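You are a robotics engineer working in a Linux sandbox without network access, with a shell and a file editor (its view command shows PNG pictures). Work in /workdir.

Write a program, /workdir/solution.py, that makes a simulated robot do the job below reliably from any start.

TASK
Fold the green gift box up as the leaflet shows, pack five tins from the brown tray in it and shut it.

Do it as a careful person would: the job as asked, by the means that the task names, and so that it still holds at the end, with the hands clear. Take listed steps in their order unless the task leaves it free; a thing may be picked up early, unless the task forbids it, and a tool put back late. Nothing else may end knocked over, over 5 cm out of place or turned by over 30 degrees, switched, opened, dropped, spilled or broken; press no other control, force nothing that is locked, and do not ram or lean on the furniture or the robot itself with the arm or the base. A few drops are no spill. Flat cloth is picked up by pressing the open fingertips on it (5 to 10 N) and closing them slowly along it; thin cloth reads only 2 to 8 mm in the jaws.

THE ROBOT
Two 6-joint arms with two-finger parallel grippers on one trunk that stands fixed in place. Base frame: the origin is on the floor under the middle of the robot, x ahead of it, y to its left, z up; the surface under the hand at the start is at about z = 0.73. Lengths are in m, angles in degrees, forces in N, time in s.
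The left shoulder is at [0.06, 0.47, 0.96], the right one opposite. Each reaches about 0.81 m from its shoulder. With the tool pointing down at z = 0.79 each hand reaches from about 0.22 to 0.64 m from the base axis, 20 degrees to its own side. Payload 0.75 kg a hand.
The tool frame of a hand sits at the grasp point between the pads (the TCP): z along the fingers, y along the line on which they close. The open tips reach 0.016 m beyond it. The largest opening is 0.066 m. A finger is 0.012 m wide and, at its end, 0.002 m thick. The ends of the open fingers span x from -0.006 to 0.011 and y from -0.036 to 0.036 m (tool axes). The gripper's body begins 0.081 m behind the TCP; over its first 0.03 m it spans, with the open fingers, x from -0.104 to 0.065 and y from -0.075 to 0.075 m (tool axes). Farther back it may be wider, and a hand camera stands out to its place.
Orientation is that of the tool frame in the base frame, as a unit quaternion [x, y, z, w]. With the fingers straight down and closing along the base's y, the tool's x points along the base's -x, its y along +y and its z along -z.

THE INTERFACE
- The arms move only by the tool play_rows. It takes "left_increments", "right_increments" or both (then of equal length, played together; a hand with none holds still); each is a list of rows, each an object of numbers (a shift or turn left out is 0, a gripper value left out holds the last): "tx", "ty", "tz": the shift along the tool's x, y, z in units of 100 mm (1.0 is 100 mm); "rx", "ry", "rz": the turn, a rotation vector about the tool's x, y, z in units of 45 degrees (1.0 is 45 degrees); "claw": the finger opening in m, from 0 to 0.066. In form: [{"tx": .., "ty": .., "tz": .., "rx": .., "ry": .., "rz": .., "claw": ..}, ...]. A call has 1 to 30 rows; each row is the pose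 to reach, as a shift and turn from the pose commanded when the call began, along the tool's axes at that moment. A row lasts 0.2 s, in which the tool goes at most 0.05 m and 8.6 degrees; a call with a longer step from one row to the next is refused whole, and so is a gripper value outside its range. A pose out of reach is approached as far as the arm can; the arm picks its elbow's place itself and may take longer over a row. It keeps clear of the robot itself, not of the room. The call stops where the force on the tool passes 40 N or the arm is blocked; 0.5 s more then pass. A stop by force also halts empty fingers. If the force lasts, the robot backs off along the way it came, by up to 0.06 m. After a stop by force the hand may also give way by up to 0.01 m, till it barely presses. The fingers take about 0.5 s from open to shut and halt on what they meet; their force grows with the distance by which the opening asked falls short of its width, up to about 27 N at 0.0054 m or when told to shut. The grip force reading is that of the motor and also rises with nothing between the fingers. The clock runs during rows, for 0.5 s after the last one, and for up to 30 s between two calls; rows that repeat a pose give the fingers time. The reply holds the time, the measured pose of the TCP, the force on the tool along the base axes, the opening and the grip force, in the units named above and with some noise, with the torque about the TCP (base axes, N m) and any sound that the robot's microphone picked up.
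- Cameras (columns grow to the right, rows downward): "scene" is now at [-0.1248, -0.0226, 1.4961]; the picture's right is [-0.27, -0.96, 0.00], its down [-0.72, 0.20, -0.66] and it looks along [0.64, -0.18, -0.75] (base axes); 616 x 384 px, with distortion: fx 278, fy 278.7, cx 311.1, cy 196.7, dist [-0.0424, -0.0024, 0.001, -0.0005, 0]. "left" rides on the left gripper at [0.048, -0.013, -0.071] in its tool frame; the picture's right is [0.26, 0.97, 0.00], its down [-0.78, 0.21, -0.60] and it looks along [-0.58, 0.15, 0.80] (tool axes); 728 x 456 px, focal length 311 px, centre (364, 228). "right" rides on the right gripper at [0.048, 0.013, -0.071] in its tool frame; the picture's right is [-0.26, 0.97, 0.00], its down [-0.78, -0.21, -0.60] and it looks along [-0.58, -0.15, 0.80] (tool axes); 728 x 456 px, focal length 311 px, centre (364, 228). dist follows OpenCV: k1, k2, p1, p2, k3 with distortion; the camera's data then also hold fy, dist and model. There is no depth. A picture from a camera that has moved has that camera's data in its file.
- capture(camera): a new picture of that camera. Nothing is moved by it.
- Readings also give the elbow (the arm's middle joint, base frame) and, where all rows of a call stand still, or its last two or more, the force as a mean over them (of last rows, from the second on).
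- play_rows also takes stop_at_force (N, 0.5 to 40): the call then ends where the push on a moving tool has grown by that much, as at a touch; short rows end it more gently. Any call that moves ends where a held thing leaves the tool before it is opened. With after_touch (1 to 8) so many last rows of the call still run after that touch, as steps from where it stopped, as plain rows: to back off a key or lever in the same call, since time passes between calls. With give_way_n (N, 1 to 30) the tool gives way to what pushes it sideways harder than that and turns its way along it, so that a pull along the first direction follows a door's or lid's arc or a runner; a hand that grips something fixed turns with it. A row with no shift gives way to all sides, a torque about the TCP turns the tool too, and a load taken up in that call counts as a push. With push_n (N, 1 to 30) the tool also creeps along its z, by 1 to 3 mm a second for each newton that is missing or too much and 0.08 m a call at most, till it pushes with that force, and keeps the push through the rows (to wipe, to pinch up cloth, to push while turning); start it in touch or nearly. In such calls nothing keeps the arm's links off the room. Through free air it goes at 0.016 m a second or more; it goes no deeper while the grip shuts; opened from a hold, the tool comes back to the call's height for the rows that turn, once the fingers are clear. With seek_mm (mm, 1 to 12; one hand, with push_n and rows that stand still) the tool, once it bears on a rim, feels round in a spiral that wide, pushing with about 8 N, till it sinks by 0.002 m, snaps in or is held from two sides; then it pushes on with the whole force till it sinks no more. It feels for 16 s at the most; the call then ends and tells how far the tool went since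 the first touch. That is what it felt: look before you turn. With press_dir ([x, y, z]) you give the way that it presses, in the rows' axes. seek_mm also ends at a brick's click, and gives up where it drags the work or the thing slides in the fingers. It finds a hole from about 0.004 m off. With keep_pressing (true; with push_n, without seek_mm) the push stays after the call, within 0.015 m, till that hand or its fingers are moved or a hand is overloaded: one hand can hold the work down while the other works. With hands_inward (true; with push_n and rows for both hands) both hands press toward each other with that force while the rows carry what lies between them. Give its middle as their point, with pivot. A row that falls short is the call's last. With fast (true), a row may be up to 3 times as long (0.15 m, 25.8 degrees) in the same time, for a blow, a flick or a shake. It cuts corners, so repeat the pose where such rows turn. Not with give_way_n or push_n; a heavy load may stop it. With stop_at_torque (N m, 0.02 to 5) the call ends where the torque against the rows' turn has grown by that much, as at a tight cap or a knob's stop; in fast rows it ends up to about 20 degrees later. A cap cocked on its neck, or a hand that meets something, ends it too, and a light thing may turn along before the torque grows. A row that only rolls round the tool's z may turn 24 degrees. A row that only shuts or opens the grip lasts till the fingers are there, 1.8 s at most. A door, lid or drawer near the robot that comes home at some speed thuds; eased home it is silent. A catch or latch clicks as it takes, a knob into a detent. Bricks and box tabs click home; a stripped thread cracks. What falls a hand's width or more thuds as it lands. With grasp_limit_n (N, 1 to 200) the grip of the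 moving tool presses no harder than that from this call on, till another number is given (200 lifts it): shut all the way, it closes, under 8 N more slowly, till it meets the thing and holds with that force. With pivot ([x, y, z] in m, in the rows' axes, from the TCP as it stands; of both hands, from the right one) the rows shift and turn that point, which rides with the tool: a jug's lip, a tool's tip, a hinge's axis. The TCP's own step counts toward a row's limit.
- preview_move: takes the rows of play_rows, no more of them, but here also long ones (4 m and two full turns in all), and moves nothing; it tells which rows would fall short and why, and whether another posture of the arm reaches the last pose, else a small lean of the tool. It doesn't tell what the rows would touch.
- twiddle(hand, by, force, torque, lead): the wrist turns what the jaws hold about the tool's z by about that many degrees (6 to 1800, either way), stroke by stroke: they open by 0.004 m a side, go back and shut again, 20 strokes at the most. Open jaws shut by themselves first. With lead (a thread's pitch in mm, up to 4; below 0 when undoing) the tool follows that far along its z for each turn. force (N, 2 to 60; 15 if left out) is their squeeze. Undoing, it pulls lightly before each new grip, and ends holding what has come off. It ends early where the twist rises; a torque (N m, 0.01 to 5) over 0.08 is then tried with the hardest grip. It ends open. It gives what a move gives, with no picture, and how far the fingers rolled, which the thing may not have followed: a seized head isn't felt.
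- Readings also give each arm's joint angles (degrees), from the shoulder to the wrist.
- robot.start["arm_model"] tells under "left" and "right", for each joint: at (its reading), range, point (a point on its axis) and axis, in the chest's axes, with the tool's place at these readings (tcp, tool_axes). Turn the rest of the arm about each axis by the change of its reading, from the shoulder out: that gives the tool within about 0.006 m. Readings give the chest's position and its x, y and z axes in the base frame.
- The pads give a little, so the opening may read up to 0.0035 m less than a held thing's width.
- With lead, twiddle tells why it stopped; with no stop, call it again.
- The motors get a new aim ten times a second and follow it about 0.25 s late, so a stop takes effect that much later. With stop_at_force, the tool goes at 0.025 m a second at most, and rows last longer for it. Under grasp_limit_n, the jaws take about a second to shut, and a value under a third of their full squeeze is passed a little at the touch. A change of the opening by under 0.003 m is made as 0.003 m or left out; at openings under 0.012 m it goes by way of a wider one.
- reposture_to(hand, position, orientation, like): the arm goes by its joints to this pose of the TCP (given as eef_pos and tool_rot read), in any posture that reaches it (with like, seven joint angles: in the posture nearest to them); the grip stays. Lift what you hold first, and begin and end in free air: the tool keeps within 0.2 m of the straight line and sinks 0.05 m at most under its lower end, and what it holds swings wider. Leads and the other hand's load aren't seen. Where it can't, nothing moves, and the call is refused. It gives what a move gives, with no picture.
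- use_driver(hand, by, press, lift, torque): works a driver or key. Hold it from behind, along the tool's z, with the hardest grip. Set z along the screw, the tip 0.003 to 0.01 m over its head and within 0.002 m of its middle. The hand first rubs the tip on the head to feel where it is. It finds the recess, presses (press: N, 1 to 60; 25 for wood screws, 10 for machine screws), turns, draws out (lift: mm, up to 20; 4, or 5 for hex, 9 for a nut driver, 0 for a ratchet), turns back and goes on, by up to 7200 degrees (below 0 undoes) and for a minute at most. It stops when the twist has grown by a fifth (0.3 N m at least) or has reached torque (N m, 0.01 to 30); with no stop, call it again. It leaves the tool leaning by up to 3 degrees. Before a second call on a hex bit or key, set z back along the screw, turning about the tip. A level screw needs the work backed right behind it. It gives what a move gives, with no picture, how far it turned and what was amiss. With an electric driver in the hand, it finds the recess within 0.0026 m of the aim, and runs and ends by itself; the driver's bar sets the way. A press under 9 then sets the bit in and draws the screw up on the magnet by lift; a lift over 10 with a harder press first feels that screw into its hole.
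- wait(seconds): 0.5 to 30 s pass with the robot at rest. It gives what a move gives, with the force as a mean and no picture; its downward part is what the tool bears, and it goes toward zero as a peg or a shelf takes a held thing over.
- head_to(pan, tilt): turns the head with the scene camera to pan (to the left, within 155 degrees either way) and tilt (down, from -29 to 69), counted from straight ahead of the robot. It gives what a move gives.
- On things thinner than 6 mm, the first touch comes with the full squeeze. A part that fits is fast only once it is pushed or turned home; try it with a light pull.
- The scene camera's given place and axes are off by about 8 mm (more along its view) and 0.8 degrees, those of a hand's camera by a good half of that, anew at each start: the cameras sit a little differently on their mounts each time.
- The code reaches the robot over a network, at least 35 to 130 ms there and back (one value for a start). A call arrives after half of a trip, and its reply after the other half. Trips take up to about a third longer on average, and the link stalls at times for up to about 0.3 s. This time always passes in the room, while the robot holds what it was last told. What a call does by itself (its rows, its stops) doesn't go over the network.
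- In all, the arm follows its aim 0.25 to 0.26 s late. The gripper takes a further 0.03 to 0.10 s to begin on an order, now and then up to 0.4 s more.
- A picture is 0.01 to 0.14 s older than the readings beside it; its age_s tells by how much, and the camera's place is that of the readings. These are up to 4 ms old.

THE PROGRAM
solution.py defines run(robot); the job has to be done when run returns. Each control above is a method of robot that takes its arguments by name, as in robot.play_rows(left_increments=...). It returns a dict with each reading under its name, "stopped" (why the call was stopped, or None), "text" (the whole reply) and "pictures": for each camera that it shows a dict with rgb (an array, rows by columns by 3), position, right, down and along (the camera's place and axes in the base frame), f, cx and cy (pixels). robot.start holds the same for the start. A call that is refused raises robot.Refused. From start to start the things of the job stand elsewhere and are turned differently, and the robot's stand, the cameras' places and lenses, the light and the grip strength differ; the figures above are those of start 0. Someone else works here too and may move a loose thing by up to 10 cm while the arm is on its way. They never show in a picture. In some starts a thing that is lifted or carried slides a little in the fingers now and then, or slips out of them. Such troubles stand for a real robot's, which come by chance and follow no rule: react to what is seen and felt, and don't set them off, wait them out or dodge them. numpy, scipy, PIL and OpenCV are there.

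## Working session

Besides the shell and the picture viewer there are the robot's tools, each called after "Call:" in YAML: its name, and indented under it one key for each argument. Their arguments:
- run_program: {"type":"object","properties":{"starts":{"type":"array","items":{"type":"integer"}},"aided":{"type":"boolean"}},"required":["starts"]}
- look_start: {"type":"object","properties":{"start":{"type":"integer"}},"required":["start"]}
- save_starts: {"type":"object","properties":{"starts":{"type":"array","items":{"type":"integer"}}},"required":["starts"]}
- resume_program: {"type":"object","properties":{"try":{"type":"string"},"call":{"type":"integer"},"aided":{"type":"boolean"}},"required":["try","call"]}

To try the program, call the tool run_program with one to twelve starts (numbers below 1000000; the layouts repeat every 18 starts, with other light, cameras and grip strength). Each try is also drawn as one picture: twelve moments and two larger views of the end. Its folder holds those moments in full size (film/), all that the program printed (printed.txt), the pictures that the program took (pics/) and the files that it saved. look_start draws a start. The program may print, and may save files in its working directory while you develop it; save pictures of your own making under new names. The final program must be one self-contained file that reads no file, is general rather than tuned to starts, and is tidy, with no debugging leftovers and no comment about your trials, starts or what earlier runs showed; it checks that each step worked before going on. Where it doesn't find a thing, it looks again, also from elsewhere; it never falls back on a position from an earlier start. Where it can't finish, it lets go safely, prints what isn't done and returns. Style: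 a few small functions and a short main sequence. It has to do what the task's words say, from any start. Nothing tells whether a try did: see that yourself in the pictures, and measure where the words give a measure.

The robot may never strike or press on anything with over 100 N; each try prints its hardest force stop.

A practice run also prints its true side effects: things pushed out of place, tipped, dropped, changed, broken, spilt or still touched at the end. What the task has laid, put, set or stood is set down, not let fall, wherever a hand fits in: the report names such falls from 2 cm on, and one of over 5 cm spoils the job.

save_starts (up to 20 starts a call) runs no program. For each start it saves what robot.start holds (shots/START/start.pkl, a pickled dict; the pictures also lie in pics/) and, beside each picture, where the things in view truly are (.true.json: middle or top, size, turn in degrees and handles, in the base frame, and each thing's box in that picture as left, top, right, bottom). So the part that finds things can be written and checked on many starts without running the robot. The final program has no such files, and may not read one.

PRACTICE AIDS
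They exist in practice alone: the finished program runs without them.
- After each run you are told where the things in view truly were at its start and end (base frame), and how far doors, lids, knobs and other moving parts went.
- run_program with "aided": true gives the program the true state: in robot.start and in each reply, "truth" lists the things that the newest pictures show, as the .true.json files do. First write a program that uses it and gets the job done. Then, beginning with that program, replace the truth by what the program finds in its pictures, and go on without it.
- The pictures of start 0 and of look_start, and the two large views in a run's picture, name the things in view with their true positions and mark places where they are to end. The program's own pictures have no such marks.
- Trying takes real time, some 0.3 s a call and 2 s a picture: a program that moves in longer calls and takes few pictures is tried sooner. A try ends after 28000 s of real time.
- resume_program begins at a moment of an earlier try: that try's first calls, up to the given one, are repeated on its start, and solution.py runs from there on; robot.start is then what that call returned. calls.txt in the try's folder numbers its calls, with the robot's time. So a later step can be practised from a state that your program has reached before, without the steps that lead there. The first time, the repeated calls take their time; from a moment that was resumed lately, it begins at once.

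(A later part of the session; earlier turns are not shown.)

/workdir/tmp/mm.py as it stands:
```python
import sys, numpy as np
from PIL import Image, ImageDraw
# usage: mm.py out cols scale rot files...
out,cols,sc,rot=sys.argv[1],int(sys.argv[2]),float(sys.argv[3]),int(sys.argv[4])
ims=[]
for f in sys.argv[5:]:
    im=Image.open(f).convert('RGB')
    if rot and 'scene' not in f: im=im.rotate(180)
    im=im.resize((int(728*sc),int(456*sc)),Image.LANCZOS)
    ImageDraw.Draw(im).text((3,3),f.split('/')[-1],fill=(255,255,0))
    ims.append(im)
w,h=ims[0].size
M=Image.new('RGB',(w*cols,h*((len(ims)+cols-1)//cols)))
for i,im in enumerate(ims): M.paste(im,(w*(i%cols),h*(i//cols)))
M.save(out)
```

```bash
cd /workdir && ls && cat src/a_core.py && cat mk.py && cat sh.sh
```

```text
dev
mk.py
pics
runs
sh.sh
shots
solution.py
src
start0
tmp
"""Folds a mailer box, packs five tins into it and shuts it.

Lengths are in mm and angles in degrees; joint angles alone are in radians. Poses are 4x4 matrices.
A hand's pose is that of the point midway between the ends of its fingers.
"""
import cv2
import numpy as np
from scipy.ndimage import map_coordinates
from scipy.spatial.transform import Rotation

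TABLE = 730.0
DEG = np.pi / 180


class Failed(Exception):
    """A step of the job could not be done."""


# ---------------------------------------------------------------- geometry

def shift(x=0.0, y=0.0, z=0.0):
    pose = np.eye(4)
    pose[:3, 3] = x, y, z
    return pose


def turn(x=0.0, y=0.0, z=0.0):
    pose = np.eye(4)
    pose[:3, :3] = cv2.Rodrigues(np.array([x, y, z]) * DEG)[0]
    return pose


def nudge(six):
    return shift(*six[:3]) @ turn(*six[3:])


inv = np.linalg.inv
norm = np.linalg.norm


def apply(pose, points):
    return np.asarray(points, float) @ pose[:3, :3].T + pose[:3, 3]


def between(a, b):
    """Shift and rotation vector that lead from pose a to pose b, in the outer axes."""
    return np.r_[b[:3, 3] - a[:3, 3], Rotation.from_matrix(b[:3, :3] @ a[:3, :3].T).as_rotvec() / DEG]


def blend(a, b, share):
    step = between(a, b) * share
    pose = turn(*step[3:]) @ a
    pose[:3, 3] = a[:3, 3] + step[:3]
    return pose


def steps(a, b, mm, degrees):
    step = between(a, b)
    return max(1, int(np.ceil(max(norm(step[:3]) / mm, norm(step[3:]) / degrees))))


# ---------------------------------------------------------------- the arms

LINKS = [(0, 0, 0), (59.55, 0, 300), (0, 0, 200), (0, 0, 100), (0, 0, 105), (0, 0, 95)]
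AXES = [2, 1, 1, 2, 1, 2]
MASSES = np.array([0, 1.0, 0.32, 0.41, 0.12, 0.75])
LIMITS = np.array([[-175, -104, 2, -175, -105, -175], [175, 70, 178, 175, 126, 175]]) * DEG
FINGER_ENDS = shift(3, 0, 16)
# Spread of an arm's errors: joint zeros, sag per load, link lengths, its stand, its camera's mount.
ARM_SPREAD = np.r_[np.array([1, 0.7, 0.7, 2.5, 2, 3]) * DEG, np.array([0.01, 0.04, 0.08, 0.3, 0.2, 1]) * DEG,
                   1.5, 1.5, 10, 10, 4, 0.5, 0.5, 1, 5, 5, 8, 0.5, 0.5, 0.5]


def chain(q, stretch=(0, 0)):
    """Hand pose, joint places and joint axes, counted from the shoulder."""
    axes, places, rot, at = [], [], np.eye(3), np.zeros(3)
    for angle, axis, link, extra in zip(q, AXES, LINKS, (0, *stretch, 0, 0, 0)):
        c, s = np.cos(angle), np.sin(angle)
        axes.append(rot[:, axis])
        places.append(at)
        rot = rot @ ([[c, -s, 0], [s, c, 0], [0, 0, 1]] if axis == 2 else [[c, 0, s], [0, 1, 0], [-s, 0, c]])
        at = at + rot @ link + rot[:, 2] * extra
    pose = shift(*at)
    pose[:3, :3] = rot
    return pose @ FINGER_ENDS, np.array(places), np.array(axes)


def jacobian(q):
    pose, places, axes = chain(q)
    return np.vstack([np.cross(axes, pose[:3, 3] - places).T, axes.T / DEG])


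def weight_torques(q):
    _, places, axes = chain(q)
    middles = (places + np.vstack([places[1:], places[5]])) / 2
    levers = np.cumsum((middles * MASSES[:, None])[::-1], 0)[::-1] - places * np.cumsum(MASSES[::-1])[::-1, None]
    return 9.81e-3 * (levers[:, 0] * axes[:, 1] - levers[:, 1] * axes[:, 0])


class Arm:
    """One arm, with a model of its errors and of how its soft joints trail their aims."""

    def __init__(self, name, reading):
        self.name = name
        self.side = 1 if name == "left" else -1
        self.shoulder = shift(60, 470 * self.side, 960)
        self.errors = np.zeros(len(ARM_SPREAD))
        self.read(reading)
        self.goal = self.q
        self.aim = self.nominal(self.q)
        self.claw = self.width
        self.way = np.zeros(6)
        self.mount = shift(44.8, -12.8 * self.side, -86.7) @ turn(z=165.1 * self.side) @ turn(y=36.64) @ turn(z=-90)
        # Lag of each joint, in degrees, per term of lag_terms; refined by a Kalman filter as the arm moves.
        self.lag = np.array([[0, 0, 0.18, 0], [0, -0.06, 0.1, 0.11], [0, 0.03, 0.15, 0.11],
                             [0, 0, 0.25, 0], [0, 0, 0.23, 0], [0, 0, 0.22, 0]])
        self.lag_spread = np.array([np.diag(s) ** 2 for s in (
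            [0.1, 0, 0.05, 0], [0.2, 0.06, 0.1, 0.03], [0.2, 0.1, 0.1, 0.04],
            [0.3, 1, 0.06, 0.1], [0.3, 1, 0.06, 0.1], [0.3, 1, 0.06, 0])])

    def read(self, reading):
        """Takes the joints from the reading, refined by the more finely given tool pose."""
        flip = -self.side
        q = np.delete(reading[self.name + "_joint angles"], 2) * DEG * [flip, 1, 1, flip, 1, flip]
        tool = shift(*np.multiply(reading[self.name + "_eef_pos"], 1000))
        tool[:3, :3] = Rotation.from_quat(reading[self.name + "_tool_rot"]).as_matrix()
        miss = between(self.nominal(q), tool @ FINGER_ENDS)
        self.q = q + np.linalg.lstsq(np.vstack([jacobian(q), np.eye(6) * 2 / DEG]), np.r_[miss, np.zeros(6)])[0]
        self.width = reading[self.name + "_width"] * 1000

    def nominal(self, q):
        return self.shoulder @ chain(q)[0]

    def pose(self, q=None, errors=None):
        """Where the hand truly is."""
        q = self.q if q is None else q
        e = self.errors if errors is None else errors
        return self.shoulder @ nudge(e[14:20]) @ chain(q + e[:6] + e[6:12] * weight_torques(q), e[12:14])[0]

    def camera_mount(self, errors=None):
        e = self.errors if errors is None else errors
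        return shift(*e[20:23]) @ self.mount @ turn(*e[23:])

    def solve(self, pose, q=None):
        """Joints that put the hand at the pose, the nearest to q; None where there are none."""
        wanted = pose
        for _ in range(5):
            q = self.solve_nominal(wanted, q)
            wanted = pose @ inv(self.pose(q)) @ self.nominal(q)
        inside = np.all((q > LIMITS[0] + 2 * DEG) & (q < LIMITS[1] - 2 * DEG))
        return q if inside and norm(between(self.pose(q), pose)) < 1 else None

    def solve_nominal(self, pose, near):
        local = inv(self.shoulder) @ pose @ inv(FINGER_ENDS)
        x, y, z = apply(local, (0, 0, -200))
        upper, crook = np.hypot(59.55, 300), np.arctan2(59.55, 300)
        span = min(norm([x, y, z]), 600)
        q = np.zeros(6)
        q[0] = np.arctan2(y, x)
        q[1] = np.arctan2(np.hypot(x, y), z) - np.arccos((upper**2 + span**2 - 300**2) / (2 * upper * span)) - crook
        q[2] = np.arccos((span**2 - upper**2 - 300**2) / (600 * upper)) + crook
        wrist = chain(q)[0][:3, :3].T @ local[:3, :3]
        q[3:] = np.arctan2(wrist[1, 2], wrist[0, 2]), np.arccos(wrist[2, 2]), np.arctan2(wrist[2, 1], -wrist[2, 0])
        other = np.r_[q[:3], q[3] - np.pi * np.sign(q[3]), -q[4], q[5] - np.pi * np.sign(q[5])]
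        return min(q, other, key=lambda joints: abs(joints[3] - (0 if near is None else near[3])))

    @staticmethod
    def lag_terms(q, way):
        load = weight_torques(q)
        return np.stack([np.ones(6), load, way, way * abs(load)], 1)

    def aims(self, path):
        """The poses to command so that the joints come to follow the path."""
        aims = []
        for q in path:
            self.way = np.clip(self.way + (q - self.goal) / (0.05 * DEG), -1, 1)
            aims.append(self.nominal(q + (self.lag * self.lag_terms(q, self.way)).sum(1) * DEG))
            self.goal = q
        return aims

    def learn(self, before):
        """Learns the lag from the joints that have just moved freely."""
        lags = (self.solve_nominal(self.aim, self.q) - self.q) / DEG
        for j, terms in enumerate(self.lag_terms(self.q, self.way)):
            if (self.q[j] - before[j]) * self.way[j] > 0.15 * DEG and abs(lags[j]) < 4:
                self.lag_spread[j][0, 0] += 0.05**2
                gain = self.lag_spread[j] @ terms / (terms @ self.lag_spread[j] @ terms + 0.2**2)
                self.lag[j] += gain * (lags[j] - self.lag[j] @ terms)
                self.lag_spread[j] -= np.outer(gain, terms @ self.lag_spread[j])


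class Rig:
    """The robot: both arms and the cameras."""

    def __init__(self, robot):
        self.robot = robot
        self.left, self.right = self.arms = Arm("left", robot.start), Arm("right", robot.start)
        self.head_errors = np.zeros(6)

    def play(self, arm, path, claws=None, free=True, **options):
        """Leads the arm along a path of joint angles, one a row."""
        rows, last = [], arm.aim
        for aim, claw in zip(arm.aims(path), claws or [arm.claw] * len(path)):
            count = steps(last, aim, 44, 8.3)
            rows += [(blend(last, aim, (i + 1) / count), claw) for i in range(count)]
            last = aim
        before = arm.q
        for first in range(0, len(rows), 30):
            part = rows[first:first + 30]
            moves = [between(np.eye(4), FINGER_ENDS @ inv(arm.aim) @ aim @ inv(FINGER_ENDS)) for aim, _ in part]
            increments = [dict(zip(("tx", "ty", "tz", "rx", "ry", "rz", "claw"),
                                   map(float, np.r_[move[:3] / 100, move[3:] / 45, min(claw / 1000, 0.066)])))
                          for move, (_, claw) in zip(moves, part)]
            self.reply = self.robot.play_rows(**{arm.name + "_increments": increments}, **options)
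            arm.aim, arm.claw = part[-1]
            for each in self.arms:
                each.read(self.reply)
            if self.reply["stopped"]:
                arm.goal, arm.aim = arm.q, arm.nominal(arm.q)
                raise Failed(f"the {arm.name} arm was stopped: {self.reply['stopped']}")
        if free:
            arm.learn(before)

    def move(self, arm, *poses, claw=None, pace=8, free=True, **options):
        """Moves the hand straight from pose to pose, pace mm a row. A pose may be a pair with an opening."""
        path, claws, q, last = [], [], arm.goal, arm.pose(arm.goal)
        opening = arm.claw if claw is None else claw
        for pose in poses:
            pose, wanted = pose if isinstance(pose, tuple) else (pose, opening)
            count = steps(last, pose, pace, min(pace * 0.75, 6))
            for share in np.arange(1, count + 1) / count:
                q = arm.solve(blend(last, pose, share), q)
                if q is None:
                    raise Failed(f"the {arm.name} hand cannot reach {pose[:3, 3].round()}")
                path.append(q)
                claws.append(opening + (wanted - opening) * share)
            last, opening = pose, wanted
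        self.play(arm, path, claws, free, **options)

    def swing(self, arm, pose, claw=None):
        """Moves the hand through free air, by its joints."""
        goal = arm.solve(pose)
        if goal is None:
            raise Failed(f"the {arm.name} hand cannot reach {pose[:3, 3].round()}")
        count = max(steps(arm.pose(), pose, 35, 7), int(abs(goal - arm.q).max() / DEG / 7))
        path = list(np.linspace(arm.q, goal, count + 1)[1:]) + [goal]
        self.play(arm, path, [arm.claw if claw is None else claw] * len(path))

    def settle(self, arm, pose, within=0.9, tries=6):
        """Corrects the hand until it rests at the pose."""
        for _ in range(tries):
            if norm(between(arm.pose(), pose)[:3]) < within:
                return
            arm.goal = arm.q
            self.play(arm, [arm.solve(pose, arm.q)] * 2)

    def look(self, arm=None):
        """A picture from that arm's camera, or else from the head's."""
        name = arm.name if arm else "scene"
        view = View(self.robot.capture(camera=name)["pictures"][name])
        view.pose = arm.pose() @ arm.camera_mount() if arm else view.pose @ nudge(self.head_errors)
        return view


import sys,glob,base64,pickle
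src=''.join(open(f).read() for f in sorted(glob.glob('/workdir/src/*.py')))
if len(sys.argv)>1:
    st=''
    if len(sys.argv)>2:
        d=glob.glob(f'/workdir/runs/{int(sys.argv[2].split("_")[0]):03d}_'+('start'+sys.argv[2].split('_')[1] if '_' in sys.argv[2] else '*'))[0]; b=open(f'{d}/state_{sys.argv[3]}.pkl','rb').read(); st=base64.b64encode(b).decode(); print('resume',d.split('/')[-1],pickle.loads(b)['n'])
    src+=f'STATE={st!r}\n'+open('/workdir/dev/harness.py').read()+open(f'/workdir/dev/{sys.argv[1]}.py').read()
open('/workdir/solution.py','w').write(src.rstrip()+'\n'); compile(src,'solution.py','exec')
#!/bin/bash
# show last run: printed text and a montage of pictures matching $1 (regex)
D=${4:-$(ls -d /workdir/runs/* | tail -1)}; echo $D; date; sed 's/ *$//' $D/printed.txt | grep -v '^----' | cut -c1-260
F=$(ls $D/v*.jpg | grep -E "${1:-_[a-z]+_.+\.jpg}" | grep -v '_\.jpg$' | head -${5:-20})
[ -n "$F" ] && python3 /workdir/tmp/mm.py /workdir/tmp/a.jpg ${2:-3} ${3:-0.6} 1 $F
true
```

```bash
cd /workdir && cat src/b_vision.py src/b_zbox.py src/c_setup.py
```

```text
# ---------------------------------------------------------------- pictures

class View:
    """A picture with its camera."""

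    def __init__(self, picture):
        self.rgb = cv2.GaussianBlur(np.asarray(picture["rgb"], np.float32), (0, 0), 0.8)
        self.pose = shift(*np.multiply(picture["position"], 1000))
        self.pose[:3, :3] = Rotation.from_matrix(np.c_[picture["right"], picture["down"], picture["along"]]).as_matrix()
        self.focal = np.array([picture["f"], picture.get("fy", picture["f"])])
        self.centre = np.array([picture["cx"], picture["cy"]]) - 0.5
        self.dist = np.array(picture.get("dist", np.zeros(5)), float)
        r, g, b = self.rgb.transpose(2, 0, 1)
        self.green = np.clip(np.minimum((g - r) / (g + r + 12) / 0.2, (g - b) / (g + b + 12) / 0.04 + 0.3), 0, 1)

    def project(self, points, pose=None):
        local = apply(inv(self.pose if pose is None else pose), points)
        flat = np.clip(local[..., :2] / np.maximum(local[..., 2:], 1), -1.5, 1.5)
        square = (flat**2).sum(-1, keepdims=True)
        k1, k2, p1, p2, k3 = self.dist
        radial = 1 + square * (k1 + square * (k2 + square * k3)) + 2 * (flat @ [p2, p1])[..., None]
        return (flat * radial + square * [p2, p1]) * self.focal + self.centre

    def sample(self, image, pixels):
        return map_coordinates(image, [pixels[..., 1], pixels[..., 0]], order=1, cval=np.nan)

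    def from_above(self, image, xs, ys, z):
        """The image as a map of the level plane at height z; rows go with x and columns with y."""
        pixels = self.project(np.stack(np.meshgrid(xs, ys, [z], indexing="ij"), -1)[:, :, 0]).astype(np.float32)
        return cv2.remap(image.astype(np.float32), pixels[..., 0], pixels[..., 1], cv2.INTER_LINEAR)

    def find_edges(self, points, along, reach, pose=None, dark=False):
        """Looks across the given edges for the border of the green card, or of a dark finger.

        The card lies to the right of the way along. Gives which were found, their pixels and their normals.
        """
        pixels = self.project(points, pose)
        normals = (self.project(points + along * 0.1, pose) - pixels)[:, ::-1] * [-1, 1]
        normals /= norm(normals, axis=1, keepdims=True) + 1e-12
        offsets = np.arange(-reach - 3, reach + 3.1, 0.5)
        lines = pixels[:, None] + normals[:, None] * offsets[:, None]
        r, g, green = (self.sample(image, lines) for image in (self.rgb[..., 0], self.rgb[..., 1], self.green))
        if dark:
            rise, fits = np.gradient(g, axis=1), g[:, 10:] > 1.3 * g[:, :-10]
        else:
            rise = np.gradient(r - g, axis=1)
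            fits = (green[:, :-10] > 0.6) & (green[:, 10:] < 0.35) & (r[:, 10:] > 1.2 * r[:, :-10])
        rise = np.nan_to_num(rise).clip(0)
        score = rise[:, 5:-5] * fits * np.exp(-0.5 * (offsets[5:-5] / reach) ** 2)
        weights = rise**2 * (abs(offsets - offsets[5:-5][score.argmax(1), None]) < 2.6) + 1e-12
        offset = weights @ offsets / weights.sum(1) + 0.2
        return score.max(1) > 0.5, pixels + normals * offset[:, None], normals


def fit(model, guess, spread, reaches, start=None):
    """Adjusts parameters until the model's edges lie on those in the pictures.

    model(parameters) lists (view, camera pose, edge points, edge directions, dark).
    Gives the parameters and, for each entry of that list, which points were found close by.
    """
    guess, spread = np.asarray(guess, float), np.asarray(spread, float)
    x = np.zeros(len(guess)) if start is None else (start - guess) / spread

    def misses(x):
        return [((view.project(points, pose) - pixels) * normals).sum(1)
                for (view, pose, points, _, _), (_, pixels, normals) in zip(model(guess + x * spread), found)]

    for reach in reaches:
        found = [view.find_edges(points, along() if callable(along) else along, reach, pose, dark)
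                 for view, pose, points, along, dark in model(guess + x * spread)]
        seen = np.concatenate([each[0] for each in found])
        miss = np.concatenate(misses(x))[seen]
        slopes = np.array([(np.concatenate(misses(x + 1e-3 * e))[seen] - miss) / 1e-3 for e in np.eye(len(x))])
        step = np.zeros(len(x))
        for scale in reach * np.array([1, 0.5, 0.3, 0.2, 0.2, 0.2]):
            weighted = slopes / (1 + ((miss + step @ slopes) / scale) ** 2) / max(1, reach / 4) ** 2
            step = -np.linalg.solve(weighted @ slopes.T + np.eye(len(x)), weighted @ miss + x)
        x = x + step
    return guess + x * spread, [each[0] & (abs(miss) < 1.2) for each, miss in zip(found, misses(x))]


def edge_points(corners, gap=4.0, closed=True):
    """Points along the longer sides of a polygon, with the sides' directions."""
    corners = np.asarray(corners, float)
    points, along = [np.zeros((0, 3))], [np.zeros((0, 3))]
    for a, b in list(zip(corners, np.roll(corners, -1, 0)))[:None if closed else -1]:
        length = norm(b - a)
        if length > 9:
            points.append(a + np.linspace(2.5, length - 2.5, int(length / gap))[:, None] * (b - a) / length)
            along.append(np.tile((b - a) / length, (len(points[-1]), 1)))
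    return np.vstack(points), np.vstack(along)


def join(parts):
    return tuple(np.vstack(each) for each in zip(*parts))


def mirrored(half):
    return half + [(-u, v) for u, v in half[::-1]]


# The flat blank, from the middle of its bottom: u across it, v towards the lid.
CARD = 3.0
OUTLINE = mirrored([(30, -196), (31, -199), (64, -199), (65, -196), (80.4, -196), (83.3, -148.5), (89, -148),
                    (124, -148), (134, -128), (134, -89), (136, -89), (136, 89), (134, 89), (134, 125), (124, 145),
                    (90, 145), (82.9, 146.3), (99.1, 154.8), (112.4, 171.9), (123.5, 193.2), (123.5, 290.8),
                    (82.8, 306.7), (82.3, 314), (76.8, 314), (65.2, 355.2)])
SLOTS = [[(u, -83), (u + 36, -83), (u + 36, -87.3), (u, -87.3)] for u in (30, -66)]
BLANK_EDGES = join(edge_points([(u, v, CARD) for u, v in polygon]) for polygon in (OUTLINE, *SLOTS))
FINGER = np.array([(-19.4, 36.9, -40), (-5, 32.85, 0), (5, 32.85, 0), (5, 35, 0), (11, 48.1, -30)])
FINGER_EDGES = join(edge_points(corners, 1.5, closed=False) for corners in (FINGER[::-1], FINGER * [1, -1, 1]))


def on_table(x, y, yaw):
    return shift(x, y, TABLE) @ turn(z=yaw)


def search_blank(view):
    """Rough x, y and yaw of the flat blank, and the share of it that shows."""
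    cell = 5.0
    xs, ys = np.arange(-250, 1050, cell), np.arange(-800, 1000, cell)
    light = np.clip((view.rgb[..., 0] - 70) / 30, 0, 1)
    chart = view.from_above(view.green - (1 - view.green) * light, xs, ys, TABLE + CARD)
    best = (0, None)
    for yaw in range(-180, 180, 3):
        corners = apply(turn(z=yaw), [(u, v, 0) for u, v in OUTLINE])[:, 1::-1] / cell + 80
        shape = cv2.fillPoly(np.zeros((161, 161), np.float32), [corners.round().astype(np.int32)], 1)
        scores = cv2.matchTemplate(chart, 2 * shape - cv2.dilate(shape, np.ones((9, 9))), cv2.TM_CCORR) / shape.sum()
        i, j = np.unravel_index(scores.argmax(), scores.shape)
        best = max(best, (scores[i, j], (xs[i + 80], ys[j + 80], yaw)), key=lambda each: each[0])
    return best[::-1]


def find_blank(rig):
    """Finds the blank with the head's camera, and that camera's errors by it."""
    view = rig.look()
    place, share = search_blank(view)
    if share < 0.5:
        return None

    def model(x):
        return [(view, inv(on_table(*x[:3])) @ view.pose @ nudge(x[3:]), *BLANK_EDGES, False)]

    x, _ = fit(model, np.r_[place, np.zeros(6)], [50, 50, 20, 4, 4, 8, 0.5, 0.5, 0.5], (10, 6, 4, 3, 3))
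    rig.head_errors += x[3:]
    return x[:3]


def calibrate(arm, shots, place):
    """Fits the arm's errors to its pictures of the blank and of its own open fingers."""
    fingers = View({**shots[0][2], "rgb": np.mean([view.rgb for _, view, _ in shots], 0)})

    def tips(x):
        return [(fingers, arm.camera_mount(np.r_[np.zeros(20), x]), *FINGER_EDGES, True)]

    def model(errors):
        mount = arm.camera_mount(errors)
        return tips(errors[20:]) + [(view, inv(on_table(*place)) @ arm.pose(q, errors) @ mount, *BLANK_EDGES, False)
                                    for q, view, _ in shots]

    mount, _ = fit(tips, np.zeros(6), ARM_SPREAD[20:], (70, 70, 50, 30, 20, 10, 5))
    arm.errors, found = fit(model, np.zeros(len(ARM_SPREAD)), ARM_SPREAD, (60, 50, 35, 20, 12, 6, 4, 3),
                            np.r_[np.zeros(20), mount])
    return [int(each.sum()) for each in found]


# ---------------------------------------------------------------- the box

def panels():
    """Each panel of the blank: its parent and its corners, anticlockwise; the first two lie on its crease."""
    table = {
        "bottom": (None, [(86.5, 91.5), (-86.5, 91.5), (-86.5, -91.5), (86.5, -91.5)]),
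        "front": ("bottom", [(88, -91.5), (-88, -91.5), (-88, -141.5), (88, -141.5)]),
        "rim": ("front", [(83.5, -141.5), (-83.5, -141.5), (-83.5, -148.5), (83.5, -148.5)]),
        "lining": ("rim", [(83.3, -148.5), (-83.3, -148.5), (-80.4, -196), (80.4, -196)]),
        "back": ("bottom", [(-86.5, 91.5), (86.5, 91.5), (86.5, 141.5), (-86.5, 141.5)]),
        "lid": ("back", [(-82.3, 141.5), (82.3, 141.5), (82.3, 314), (-82.3, 314)]),
        "flap": ("lid", [(-76.8, 314), (76.8, 314), (65.2, 355.2), (-65.2, 355.2)])}
    for name, parent, corners in (
            ("side", "bottom", [(86.5, 89), (86.5, -89), (136, -89), (136, 89)]),
            ("front ear", "{} side", [(134, -88.2), (89, -88.2), (89, -148), (124, -148), (134, -128)]),
            ("back ear", "{} side", [(90, 88.2), (134, 88.2), (134, 125), (124, 145), (90, 145)]),
            ("wing", "lid", [(82.3, 306.9), (82.3, 146), (99.1, 154.8), (112.4, 171.9), (123.5, 193.2),
                             (123.5, 290.8)])):
        table["far " + name] = parent.format("far"), corners
        table["near " + name] = parent.format("near"), [(-u, v) for u, v in corners[1::-1] + corners[:1:-1]]
    return {name: (parent, np.array([(u, v, CARD / 2) for u, v in corners]))
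            for name, (parent, corners) in table.items()}


PANELS = panels()


def cut_edges(name):
    corners = PANELS[name][1]
    if name == "bottom":
        return join(edge_points([(u, v, CARD / 2) for u, v in slot], 2) for slot in SLOTS)
    return edge_points(np.roll(corners, -1, 0), 3, closed=False)


CUT_EDGES = {name: cut_edges(name) for name in PANELS}


class Box:
    """Where the box lies and how far each of its creases is folded."""

    def __init__(self, place):
        self.state = {**dict(zip(("x", "y", "yaw"), place)), **{name: 0.0 for name in PANELS}}

    def pose(self):
        return self.frames()["bottom"]

    def frames(self, changes=()):
        """For each panel, what takes its points from the flat blank to where they are now."""
        state = {**self.state, **dict(changes)}
        frames = {"bottom": on_table(state["x"], state["y"], state["yaw"])}
        for name, (parent, (a, b, *_)) in list(PANELS.items())[1:]:
            frames[name] = frames[parent] @ shift(*a) @ turn(*(b - a) / norm(b - a) * state[name]) @ shift(*-a)
        return frames

    def edges(self, view, frames):
        """The rims of the panels' faces towards the camera, as an entry of a model to fit."""
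        eye = view.pose[:3, 3]
        facing = {name: np.tanh((apply(inv(frame), eye)[2] - CARD / 2) / 3) for name, frame in frames.items()}
        points = np.vstack([apply(frames[name], CUT_EDGES[name][0] + [0, 0, facing[name] * CARD / 2])
                            for name in PANELS])

        def directions():
            along = np.vstack([CUT_EDGES[name][1] @ frames[name][:3, :3].T * facing[name] for name in PANELS])
            for name, (_, corners) in PANELS.items():
                start, ends = apply(inv(frames[name]), eye), apply(inv(frames[name]), points)
                share = (CARD / 2 - start[2]) / (ends[:, 2] - start[2] + 1e-9)
                hits = start + share[:, None] * (ends - start)
                inside = np.cross(np.roll(corners, -1, 0) - corners, hits[:, None] - corners)[..., 2].min(1) > 0
                along[inside & (share > 0) & (share < 1)] = 0
            return along

        return view, view.pose, points, directions, False

    def measure(self, views, loose=(), slid=4.0):
        """Updates the state from pictures. The creases named loose may be anywhere within the range given.

        Gives how many edge points were found on each panel.
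        """
        owners = np.concatenate([[name] * len(CUT_EDGES[name][0]) for name in PANELS])

        def refine(spreads, reaches):
            def model(x):
                frames = self.frames(zip(spreads, x))
                return [self.edges(view, frames) for view in views]

            x, found = fit(model, [self.state[name] for name in spreads], list(spreads.values()), reaches)
            self.state.update(zip(spreads, x))
            return found

        def support(name, angle):
            frames = self.frames({name: angle})
            return sum(view.find_edges(points, along(), 1.5)[0].sum()
                       for view, _, points, along, _ in (self.edges(view, frames) for view in views))

        place = {"x": slid, "y": slid, "yaw": slid / 2}
        refine(place, (5 * slid, 3 * slid, 6, 4))
        for name, (low, high) in dict(loose).items():
            angles = np.arange(low, high + 1, 2.0)
            self.state[name] = max(angles, key=lambda angle: support(name, angle) - abs(angle - self.state[name]) / 20)
        folded = {name: 1.5 for name in PANELS if self.state[name] or name in loose}
        found = refine({**place, **folded}, (6, 4, 3))
        return {name: int(sum(each[owners == name].sum() for each in found)) for name in PANELS}


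# ---------------------------------------------------------------- getting ready

def hand(x, y, z, yaw, lean_x=0.0, lean_y=0.0):
    """A hand that points down, its camera facing yaw, its wrist leaning so many degrees towards +x and +y."""
    return shift(x, y, z) @ turn(-lean_y, lean_x) @ turn(z=yaw) @ turn(y=180)


def park(rig, arm):
    rig.swing(arm, hand(330, 560 * arm.side, 1020, -30 * arm.side))


def learn_arm(rig, arm, place):
    """Looks at the blank from several postures and learns the arm's errors from that."""
    shots = []
    for v, yaw, lean_x, lean_y, height in ((60, 10, 0, 5, 250), (0, 60, -20, 30, 150), (120, 110, 15, 20, 200),
                                           (-60, 150, 20, 35, 170), (-90, 90, 0, 45, 130), (-40, 40, 20, 10, 140),
                                           (200, -10, -15, -15, 170), (220, -60, 0, -5, 220), (0, -20, 0, 30, 190)):
        for extra in range(0, 50, 5):
            target = apply(on_table(*place), (0, v if arm.side > 0 else v / 3 - 80, 0))
            pose = hand(*target, -yaw * arm.side, lean_x, (lean_y + extra) * arm.side)
            pose = pose @ shift(z=height / pose[2, 2])
            pose[0, 3] = np.clip(pose[0, 3], 290, 400)
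            if arm.solve(shift(10, -10 * arm.side) @ pose) is not None:
                rig.swing(arm, pose, claw=66)
                arm.read(rig.robot.wait(seconds=0.5))
                picture = rig.robot.capture(camera=arm.name)["pictures"][arm.name]
                shots.append((arm.q, View(picture), picture))
                break
    return calibrate(arm, shots, place)
```

```bash
cd /workdir && cat dev/harness.py dev/x1.py dev/x2.py dev/util.py; ls tries runs 2>/dev/null
```

```text
import pickle as _pk, base64 as _b64, traceback as _tb
np.set_printoptions(suppress=True,linewidth=200,precision=1)
class Spy:
    def __init__(s,r): s.r=r; s.n=0; s.start=r.start; s.Refused=r.Refused; s.truth={}; s.pics=[]; s.tag=''; s.trace=[]
    def __getattr__(s,k):
        f=getattr(s.r,k)
        def g(**kw):
            r=f(**kw); s.n+=1
            if 'time' in r: s.t=r['time']
            for line in r['text'].split('\n'):
                if any(w in line.lower() for w in('sound','heard','click','thud','short')): print('   !!',s.n,line[:200])
            if k=='capture':
                s.truth={t['name'].replace('green gift box','').strip() or 'box':t for t in r.get('truth') or []}
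                c=kw['camera']; p=r['pictures'][c]; name=f'v{s.n:04d}_{c}_{s.tag}'
                cv2.imwrite(name+'.jpg',np.asarray(p['rgb'])[...,::-1],[1,95])
                rig=G.get('rig'); arm={'left':rig.left,'right':rig.right}.get(c)
                v=View({**p,'rgb':np.zeros((4,4,3))})
                s.pics.append((name,{a:b for a,b in p.items() if a!='rgb'},arm.pose()@arm.camera_mount() if arm else v.pose@nudge(rig.head_errors),r.get('truth'),[(a.pose(),a.width) for a in rig.arms]))
            return r
        return g
G={}
def mark(name,**extra):
    rig=G['rig']; G.update(extra)
    st=dict(arms=[a.__dict__ for a in rig.arms],rig={k:v for k,v in rig.__dict__.items() if k not in('robot','left','right','arms','reply')},G={k:(('obj',type(v).__name__,{a:b for a,b in v.__dict__.items() if b is not rig}) if type(v).__name__ in('Box','Room') else v) for k,v in G.items() if k!='rig'},n=rig.robot.n)
    _pk.dump(st,open(f'state_{name}.pkl','wb')); print('MARK',name,'call',rig.robot.n,'t',getattr(rig.robot,'t',0))
def snap(tag,*cams):
    rig=G['rig']; rig.robot.tag=tag; T={}
    for c in cams or ('scene',): rig.robot.capture(camera=c); T.update(rig.robot.truth)
    rig.robot.tag=''
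    ab=lambda k:''.join(w[0] for w in k.split()).upper()
    print(rig.robot.n,tag,T.get('box',{}).get('centre'),T.get('box',{}).get('yaw'),T.get('box',{}).get('tilt'),' '.join(f"{ab(k)}={t['now']:.0f}" for k,t in sorted(T.items()) if abs(t.get('now',0))>0.5))
    return T
def where(arm,B,tag=''):
    p=inv(B)@arm.pose(); e=between(arm.nominal(arm.q),arm.aim)
    print('   ',tag,arm.name,p[:3,3],'z',np.round(p[:3,2]*100),'w',round(arm.width,1),'aim-',e[:3],'F',G['rig'].reply[arm.name+'_contact_force'],'grip',G['rig'].reply[arm.name+'_finger_force'])
def run(robot):
    spy=Spy(robot); rig=G['rig']=Rig(spy)
    if STATE:
        st=_pk.loads(_b64.b64decode(STATE))
        for a,d in zip(rig.arms,st['arms']): a.__dict__.update(d)
        rig.__dict__.update(st['rig']); spy.n=st['n']; rig.reply=robot.start
        for k,v in st['G'].items():
            if isinstance(v,tuple) and len(v)==3 and isinstance(v[0],str) and v[0]=='obj':
                o=object.__new__(globals()[v[1]]); o.__dict__.update(v[2]); v=o
            G[k]=v
    try: experiment(rig)
    except Exception: print(_tb.format_exc()[-1500:])
    _pk.dump(spy.pics,open('pics.pkl','wb'))
    print('-'*1600)
TN={'front':'front wall','rim':'wall top','lining':'inner wall','back':'back wall','lid':'lid','flap':'lid flap'}
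for _a,_b in(('near','left'),('far','right')):
    for _n in('side','front ear','back ear'): TN[f'{_a} {_n}']=f'{_b} {_n}'
    TN[f'{_a} wing']=f'{_b} lid wing'
def report(box,n=None,T=None):
    T=G['rig'].robot.truth if T is None else T
    print('      est',np.array([box.state[k] for k in('x','y','yaw')]),' '.join(f"{k}={box.state[k]:.0f}/{T.get(TN[k],{}).get('now',np.nan):.0f}"+(f'({n[k]})' if n else '') for k in TN if abs(box.state[k])>0.5 or abs(T.get(TN[k],{}).get('now',0))>1),sum(n.values()) if n else '')
def see(tag,box,loose=(),cams=('right',),slid=4):
    rig=G['rig']; rig.robot.tag=tag; T={}; V=[]
    for c in cams: V.append(rig.look({'left':rig.left,'right':rig.right}.get(c))); T.update(rig.robot.truth)
    rig.robot.tag=''; n=box.measure(V,loose,slid); print(rig.robot.n,tag,end=''); report(box,n,T); return T
def experiment(rig):
    for a in rig.arms: park(rig,a)
    rig.robot.head_to(pan=12,tilt=52)
    place=find_blank(rig); print(place)
    for a in rig.arms[::-1]:
        print(learn_arm(rig,a,place),a.errors/ARM_SPREAD); print((a.lag*100).round().tolist())
        if a.side<0: park(rig,a)
    B=on_table(*place); L,R=rig.arms
    rig.swing(R,B@hand(-60,-150,90,90,0,-55)); rig.move(R,B@hand(-80,-130,50,90,0,-60))
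    mark('cal',place=place)
    H=B@shift(-86.5,0,0)
    def pinch(a,phi,w,press=6):
        return (H@shift(a,0,3-press)@turn(y=phi)@shift(-w/2)@turn(z=-90)@turn(y=180),w)
    rig.swing(L,pinch(12,-2.2,66,-60)[0]); rig.move(L,pinch(12,-2.2,66,-6)); where(L,H); rig.settle(L,pinch(12,-2.2,66,-6)[0]); where(L,H)
    for p in (0,3,6,9):
        rig.move(L,pinch(12,-2.2,66,p),pace=3,free=False); where(L,H,f'p{p}')
    snap('down','right','left')
    rig.move(L,pinch(10,-2.2,59,9),pace=3,free=False); where(L,H); snap('sq','right','left')
    for a,phi,w in ((7.5,10,56),(5,22,53),(3,38,50)):
        rig.move(L,pinch(a,phi,w,9)[0],claw=w,pace=8,free=False); where(L,H); snap(f'r{phi}','right')
    rig.move(L,pinch(3,38,62,9),free=False); where(L,H); snap('open','right','left')
    rig.robot.wait(seconds=5); snap('later','right')
def experiment(rig):
    box=G['box']=Box(G['place']); L,R=rig.arms
    Hf=lambda:box.pose()@shift(-86.5,0,0)
    rig.move(R,box.pose()@hand(-95,-130,80,90,0,-52))
    def pinch(a,phi,w,press=5):
        return Hf()@shift(a,0,3-press)@turn(y=phi)@shift(-w/2)@turn(z=-90)@turn(y=180)
    lo={'near side':(0,130)}
    rig.swing(L,pinch(12,-2.2,66,-60)); rig.move(L,pinch(12,-2.2,66,-6)); rig.settle(L,pinch(12,-2.2,66,-6))
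    rig.move(L,pinch(12,-2.2,66),pace=3,free=False); where(L,Hf())
    for a,phi,w,c,pic in ((10,-2.5,60,58,0),(10,12,60,58,1),(8,30,56,55,1),(8,30,62,62,1),(8,-2.5,62,62,0),(7,-2.5,54,52,1),(7,15,54,52,1),(5,35,51,49,1),(5,35,60,60,1),(5,-2.5,60,60,0),(5,-2.5,42,40,1),(5,-2.5,36,34,1),(4,0,26,24,1),(3,0,16,14,1),(2,0,6,6,1)):
        rig.move(L,(pinch(a,phi,w),c),pace=6,free=False); where(L,Hf(),f'{phi},{c}')
        if pic:
            see(f'r{phi}_{c}',box,lo)
            if box.state['near side']<4: return
    mark('up')
    def grip(th,r,w=0): return Hf()@shift(0,0,1.5)@turn(y=th-90)@shift(0,0,r)@turn(z=-90)@turn(y=180)
    rig.move(L,(grip(90,25),20),free=False); rig.move(L,grip(90,25),claw=60,free=False); see('rel',box,lo)
    if box.state['near side']<40: return
    for th in (90,110,125):
        rig.move(L,(grip(90,25),6),free=False); rig.move(L,grip(th,25),free=False); where(L,Hf()); see(f'b{th}',box,lo)
        rig.move(L,(grip(90,25),60),free=False); see(f'rel{th}',box,lo)
    rig.robot.wait(seconds=20); see('later',box,lo)
import pickle, json, numpy as np, cv2
def true_pose(s):
    T={}
    for c in ('scene','left','right'):
        for t in json.load(open(f'/workdir/shots/{s}/pics/000_{c}.true.json'))['things']: T[t['name']]=t
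    c=np.array(T['green gift box']['centre'][:2])
    P=[np.array(T[n][k][:2])-c for n in T if n.replace('green gift box ','') in('front wall','wall top','inner wall','lid','lid flap','back wall') for k in ('centre','pivot')]
    w,V=np.linalg.eigh(np.array(P).T@np.array(P)); v=V[:,1]*np.sign(V[1,1]); u=np.array([v[1],-v[0]])
    return c,np.arctan2(u[1],u[0])
def proj(pic,P):
    d=np.asarray(P)-pic['position']
    z=d@pic['along']; x=d@pic['right']/z; y=d@pic['down']/z
    if 'dist' in pic:
        k1,k2,p1,p2,k3=pic['dist']; r=x*x+y*y; g=1+k1*r+k2*r*r+k3*r**3
        x,y=x*g+2*p1*x*y+p2*(r+2*x*x), y*g+p1*(r+2*y*y)+2*p2*x*y
    o=np.stack([pic['f']*x+pic['cx'],pic.get('fy',pic['f'])*y+pic['cy']],-1)
    o[z<0.01]=-1e4
    return o
def rect(pic,c,a,res=0.0005,z=0.733):
    V,U=np.meshgrid(np.arange(0.40,-0.24,-res),np.arange(0.18,-0.18,-res))
    P=np.stack([c[0]+U*np.cos(a)-V*np.sin(a),c[1]+U*np.sin(a)+V*np.cos(a),U*0+z],-1)
    q=proj(pic,P).astype(np.float32)
    return cv2.remap(pic['rgb'],q[...,0],q[...,1],cv2.INTER_CUBIC)
runs:
002_start0
003_start15
003_start3
004_start15
005_start15
006_start15
007_start15
```

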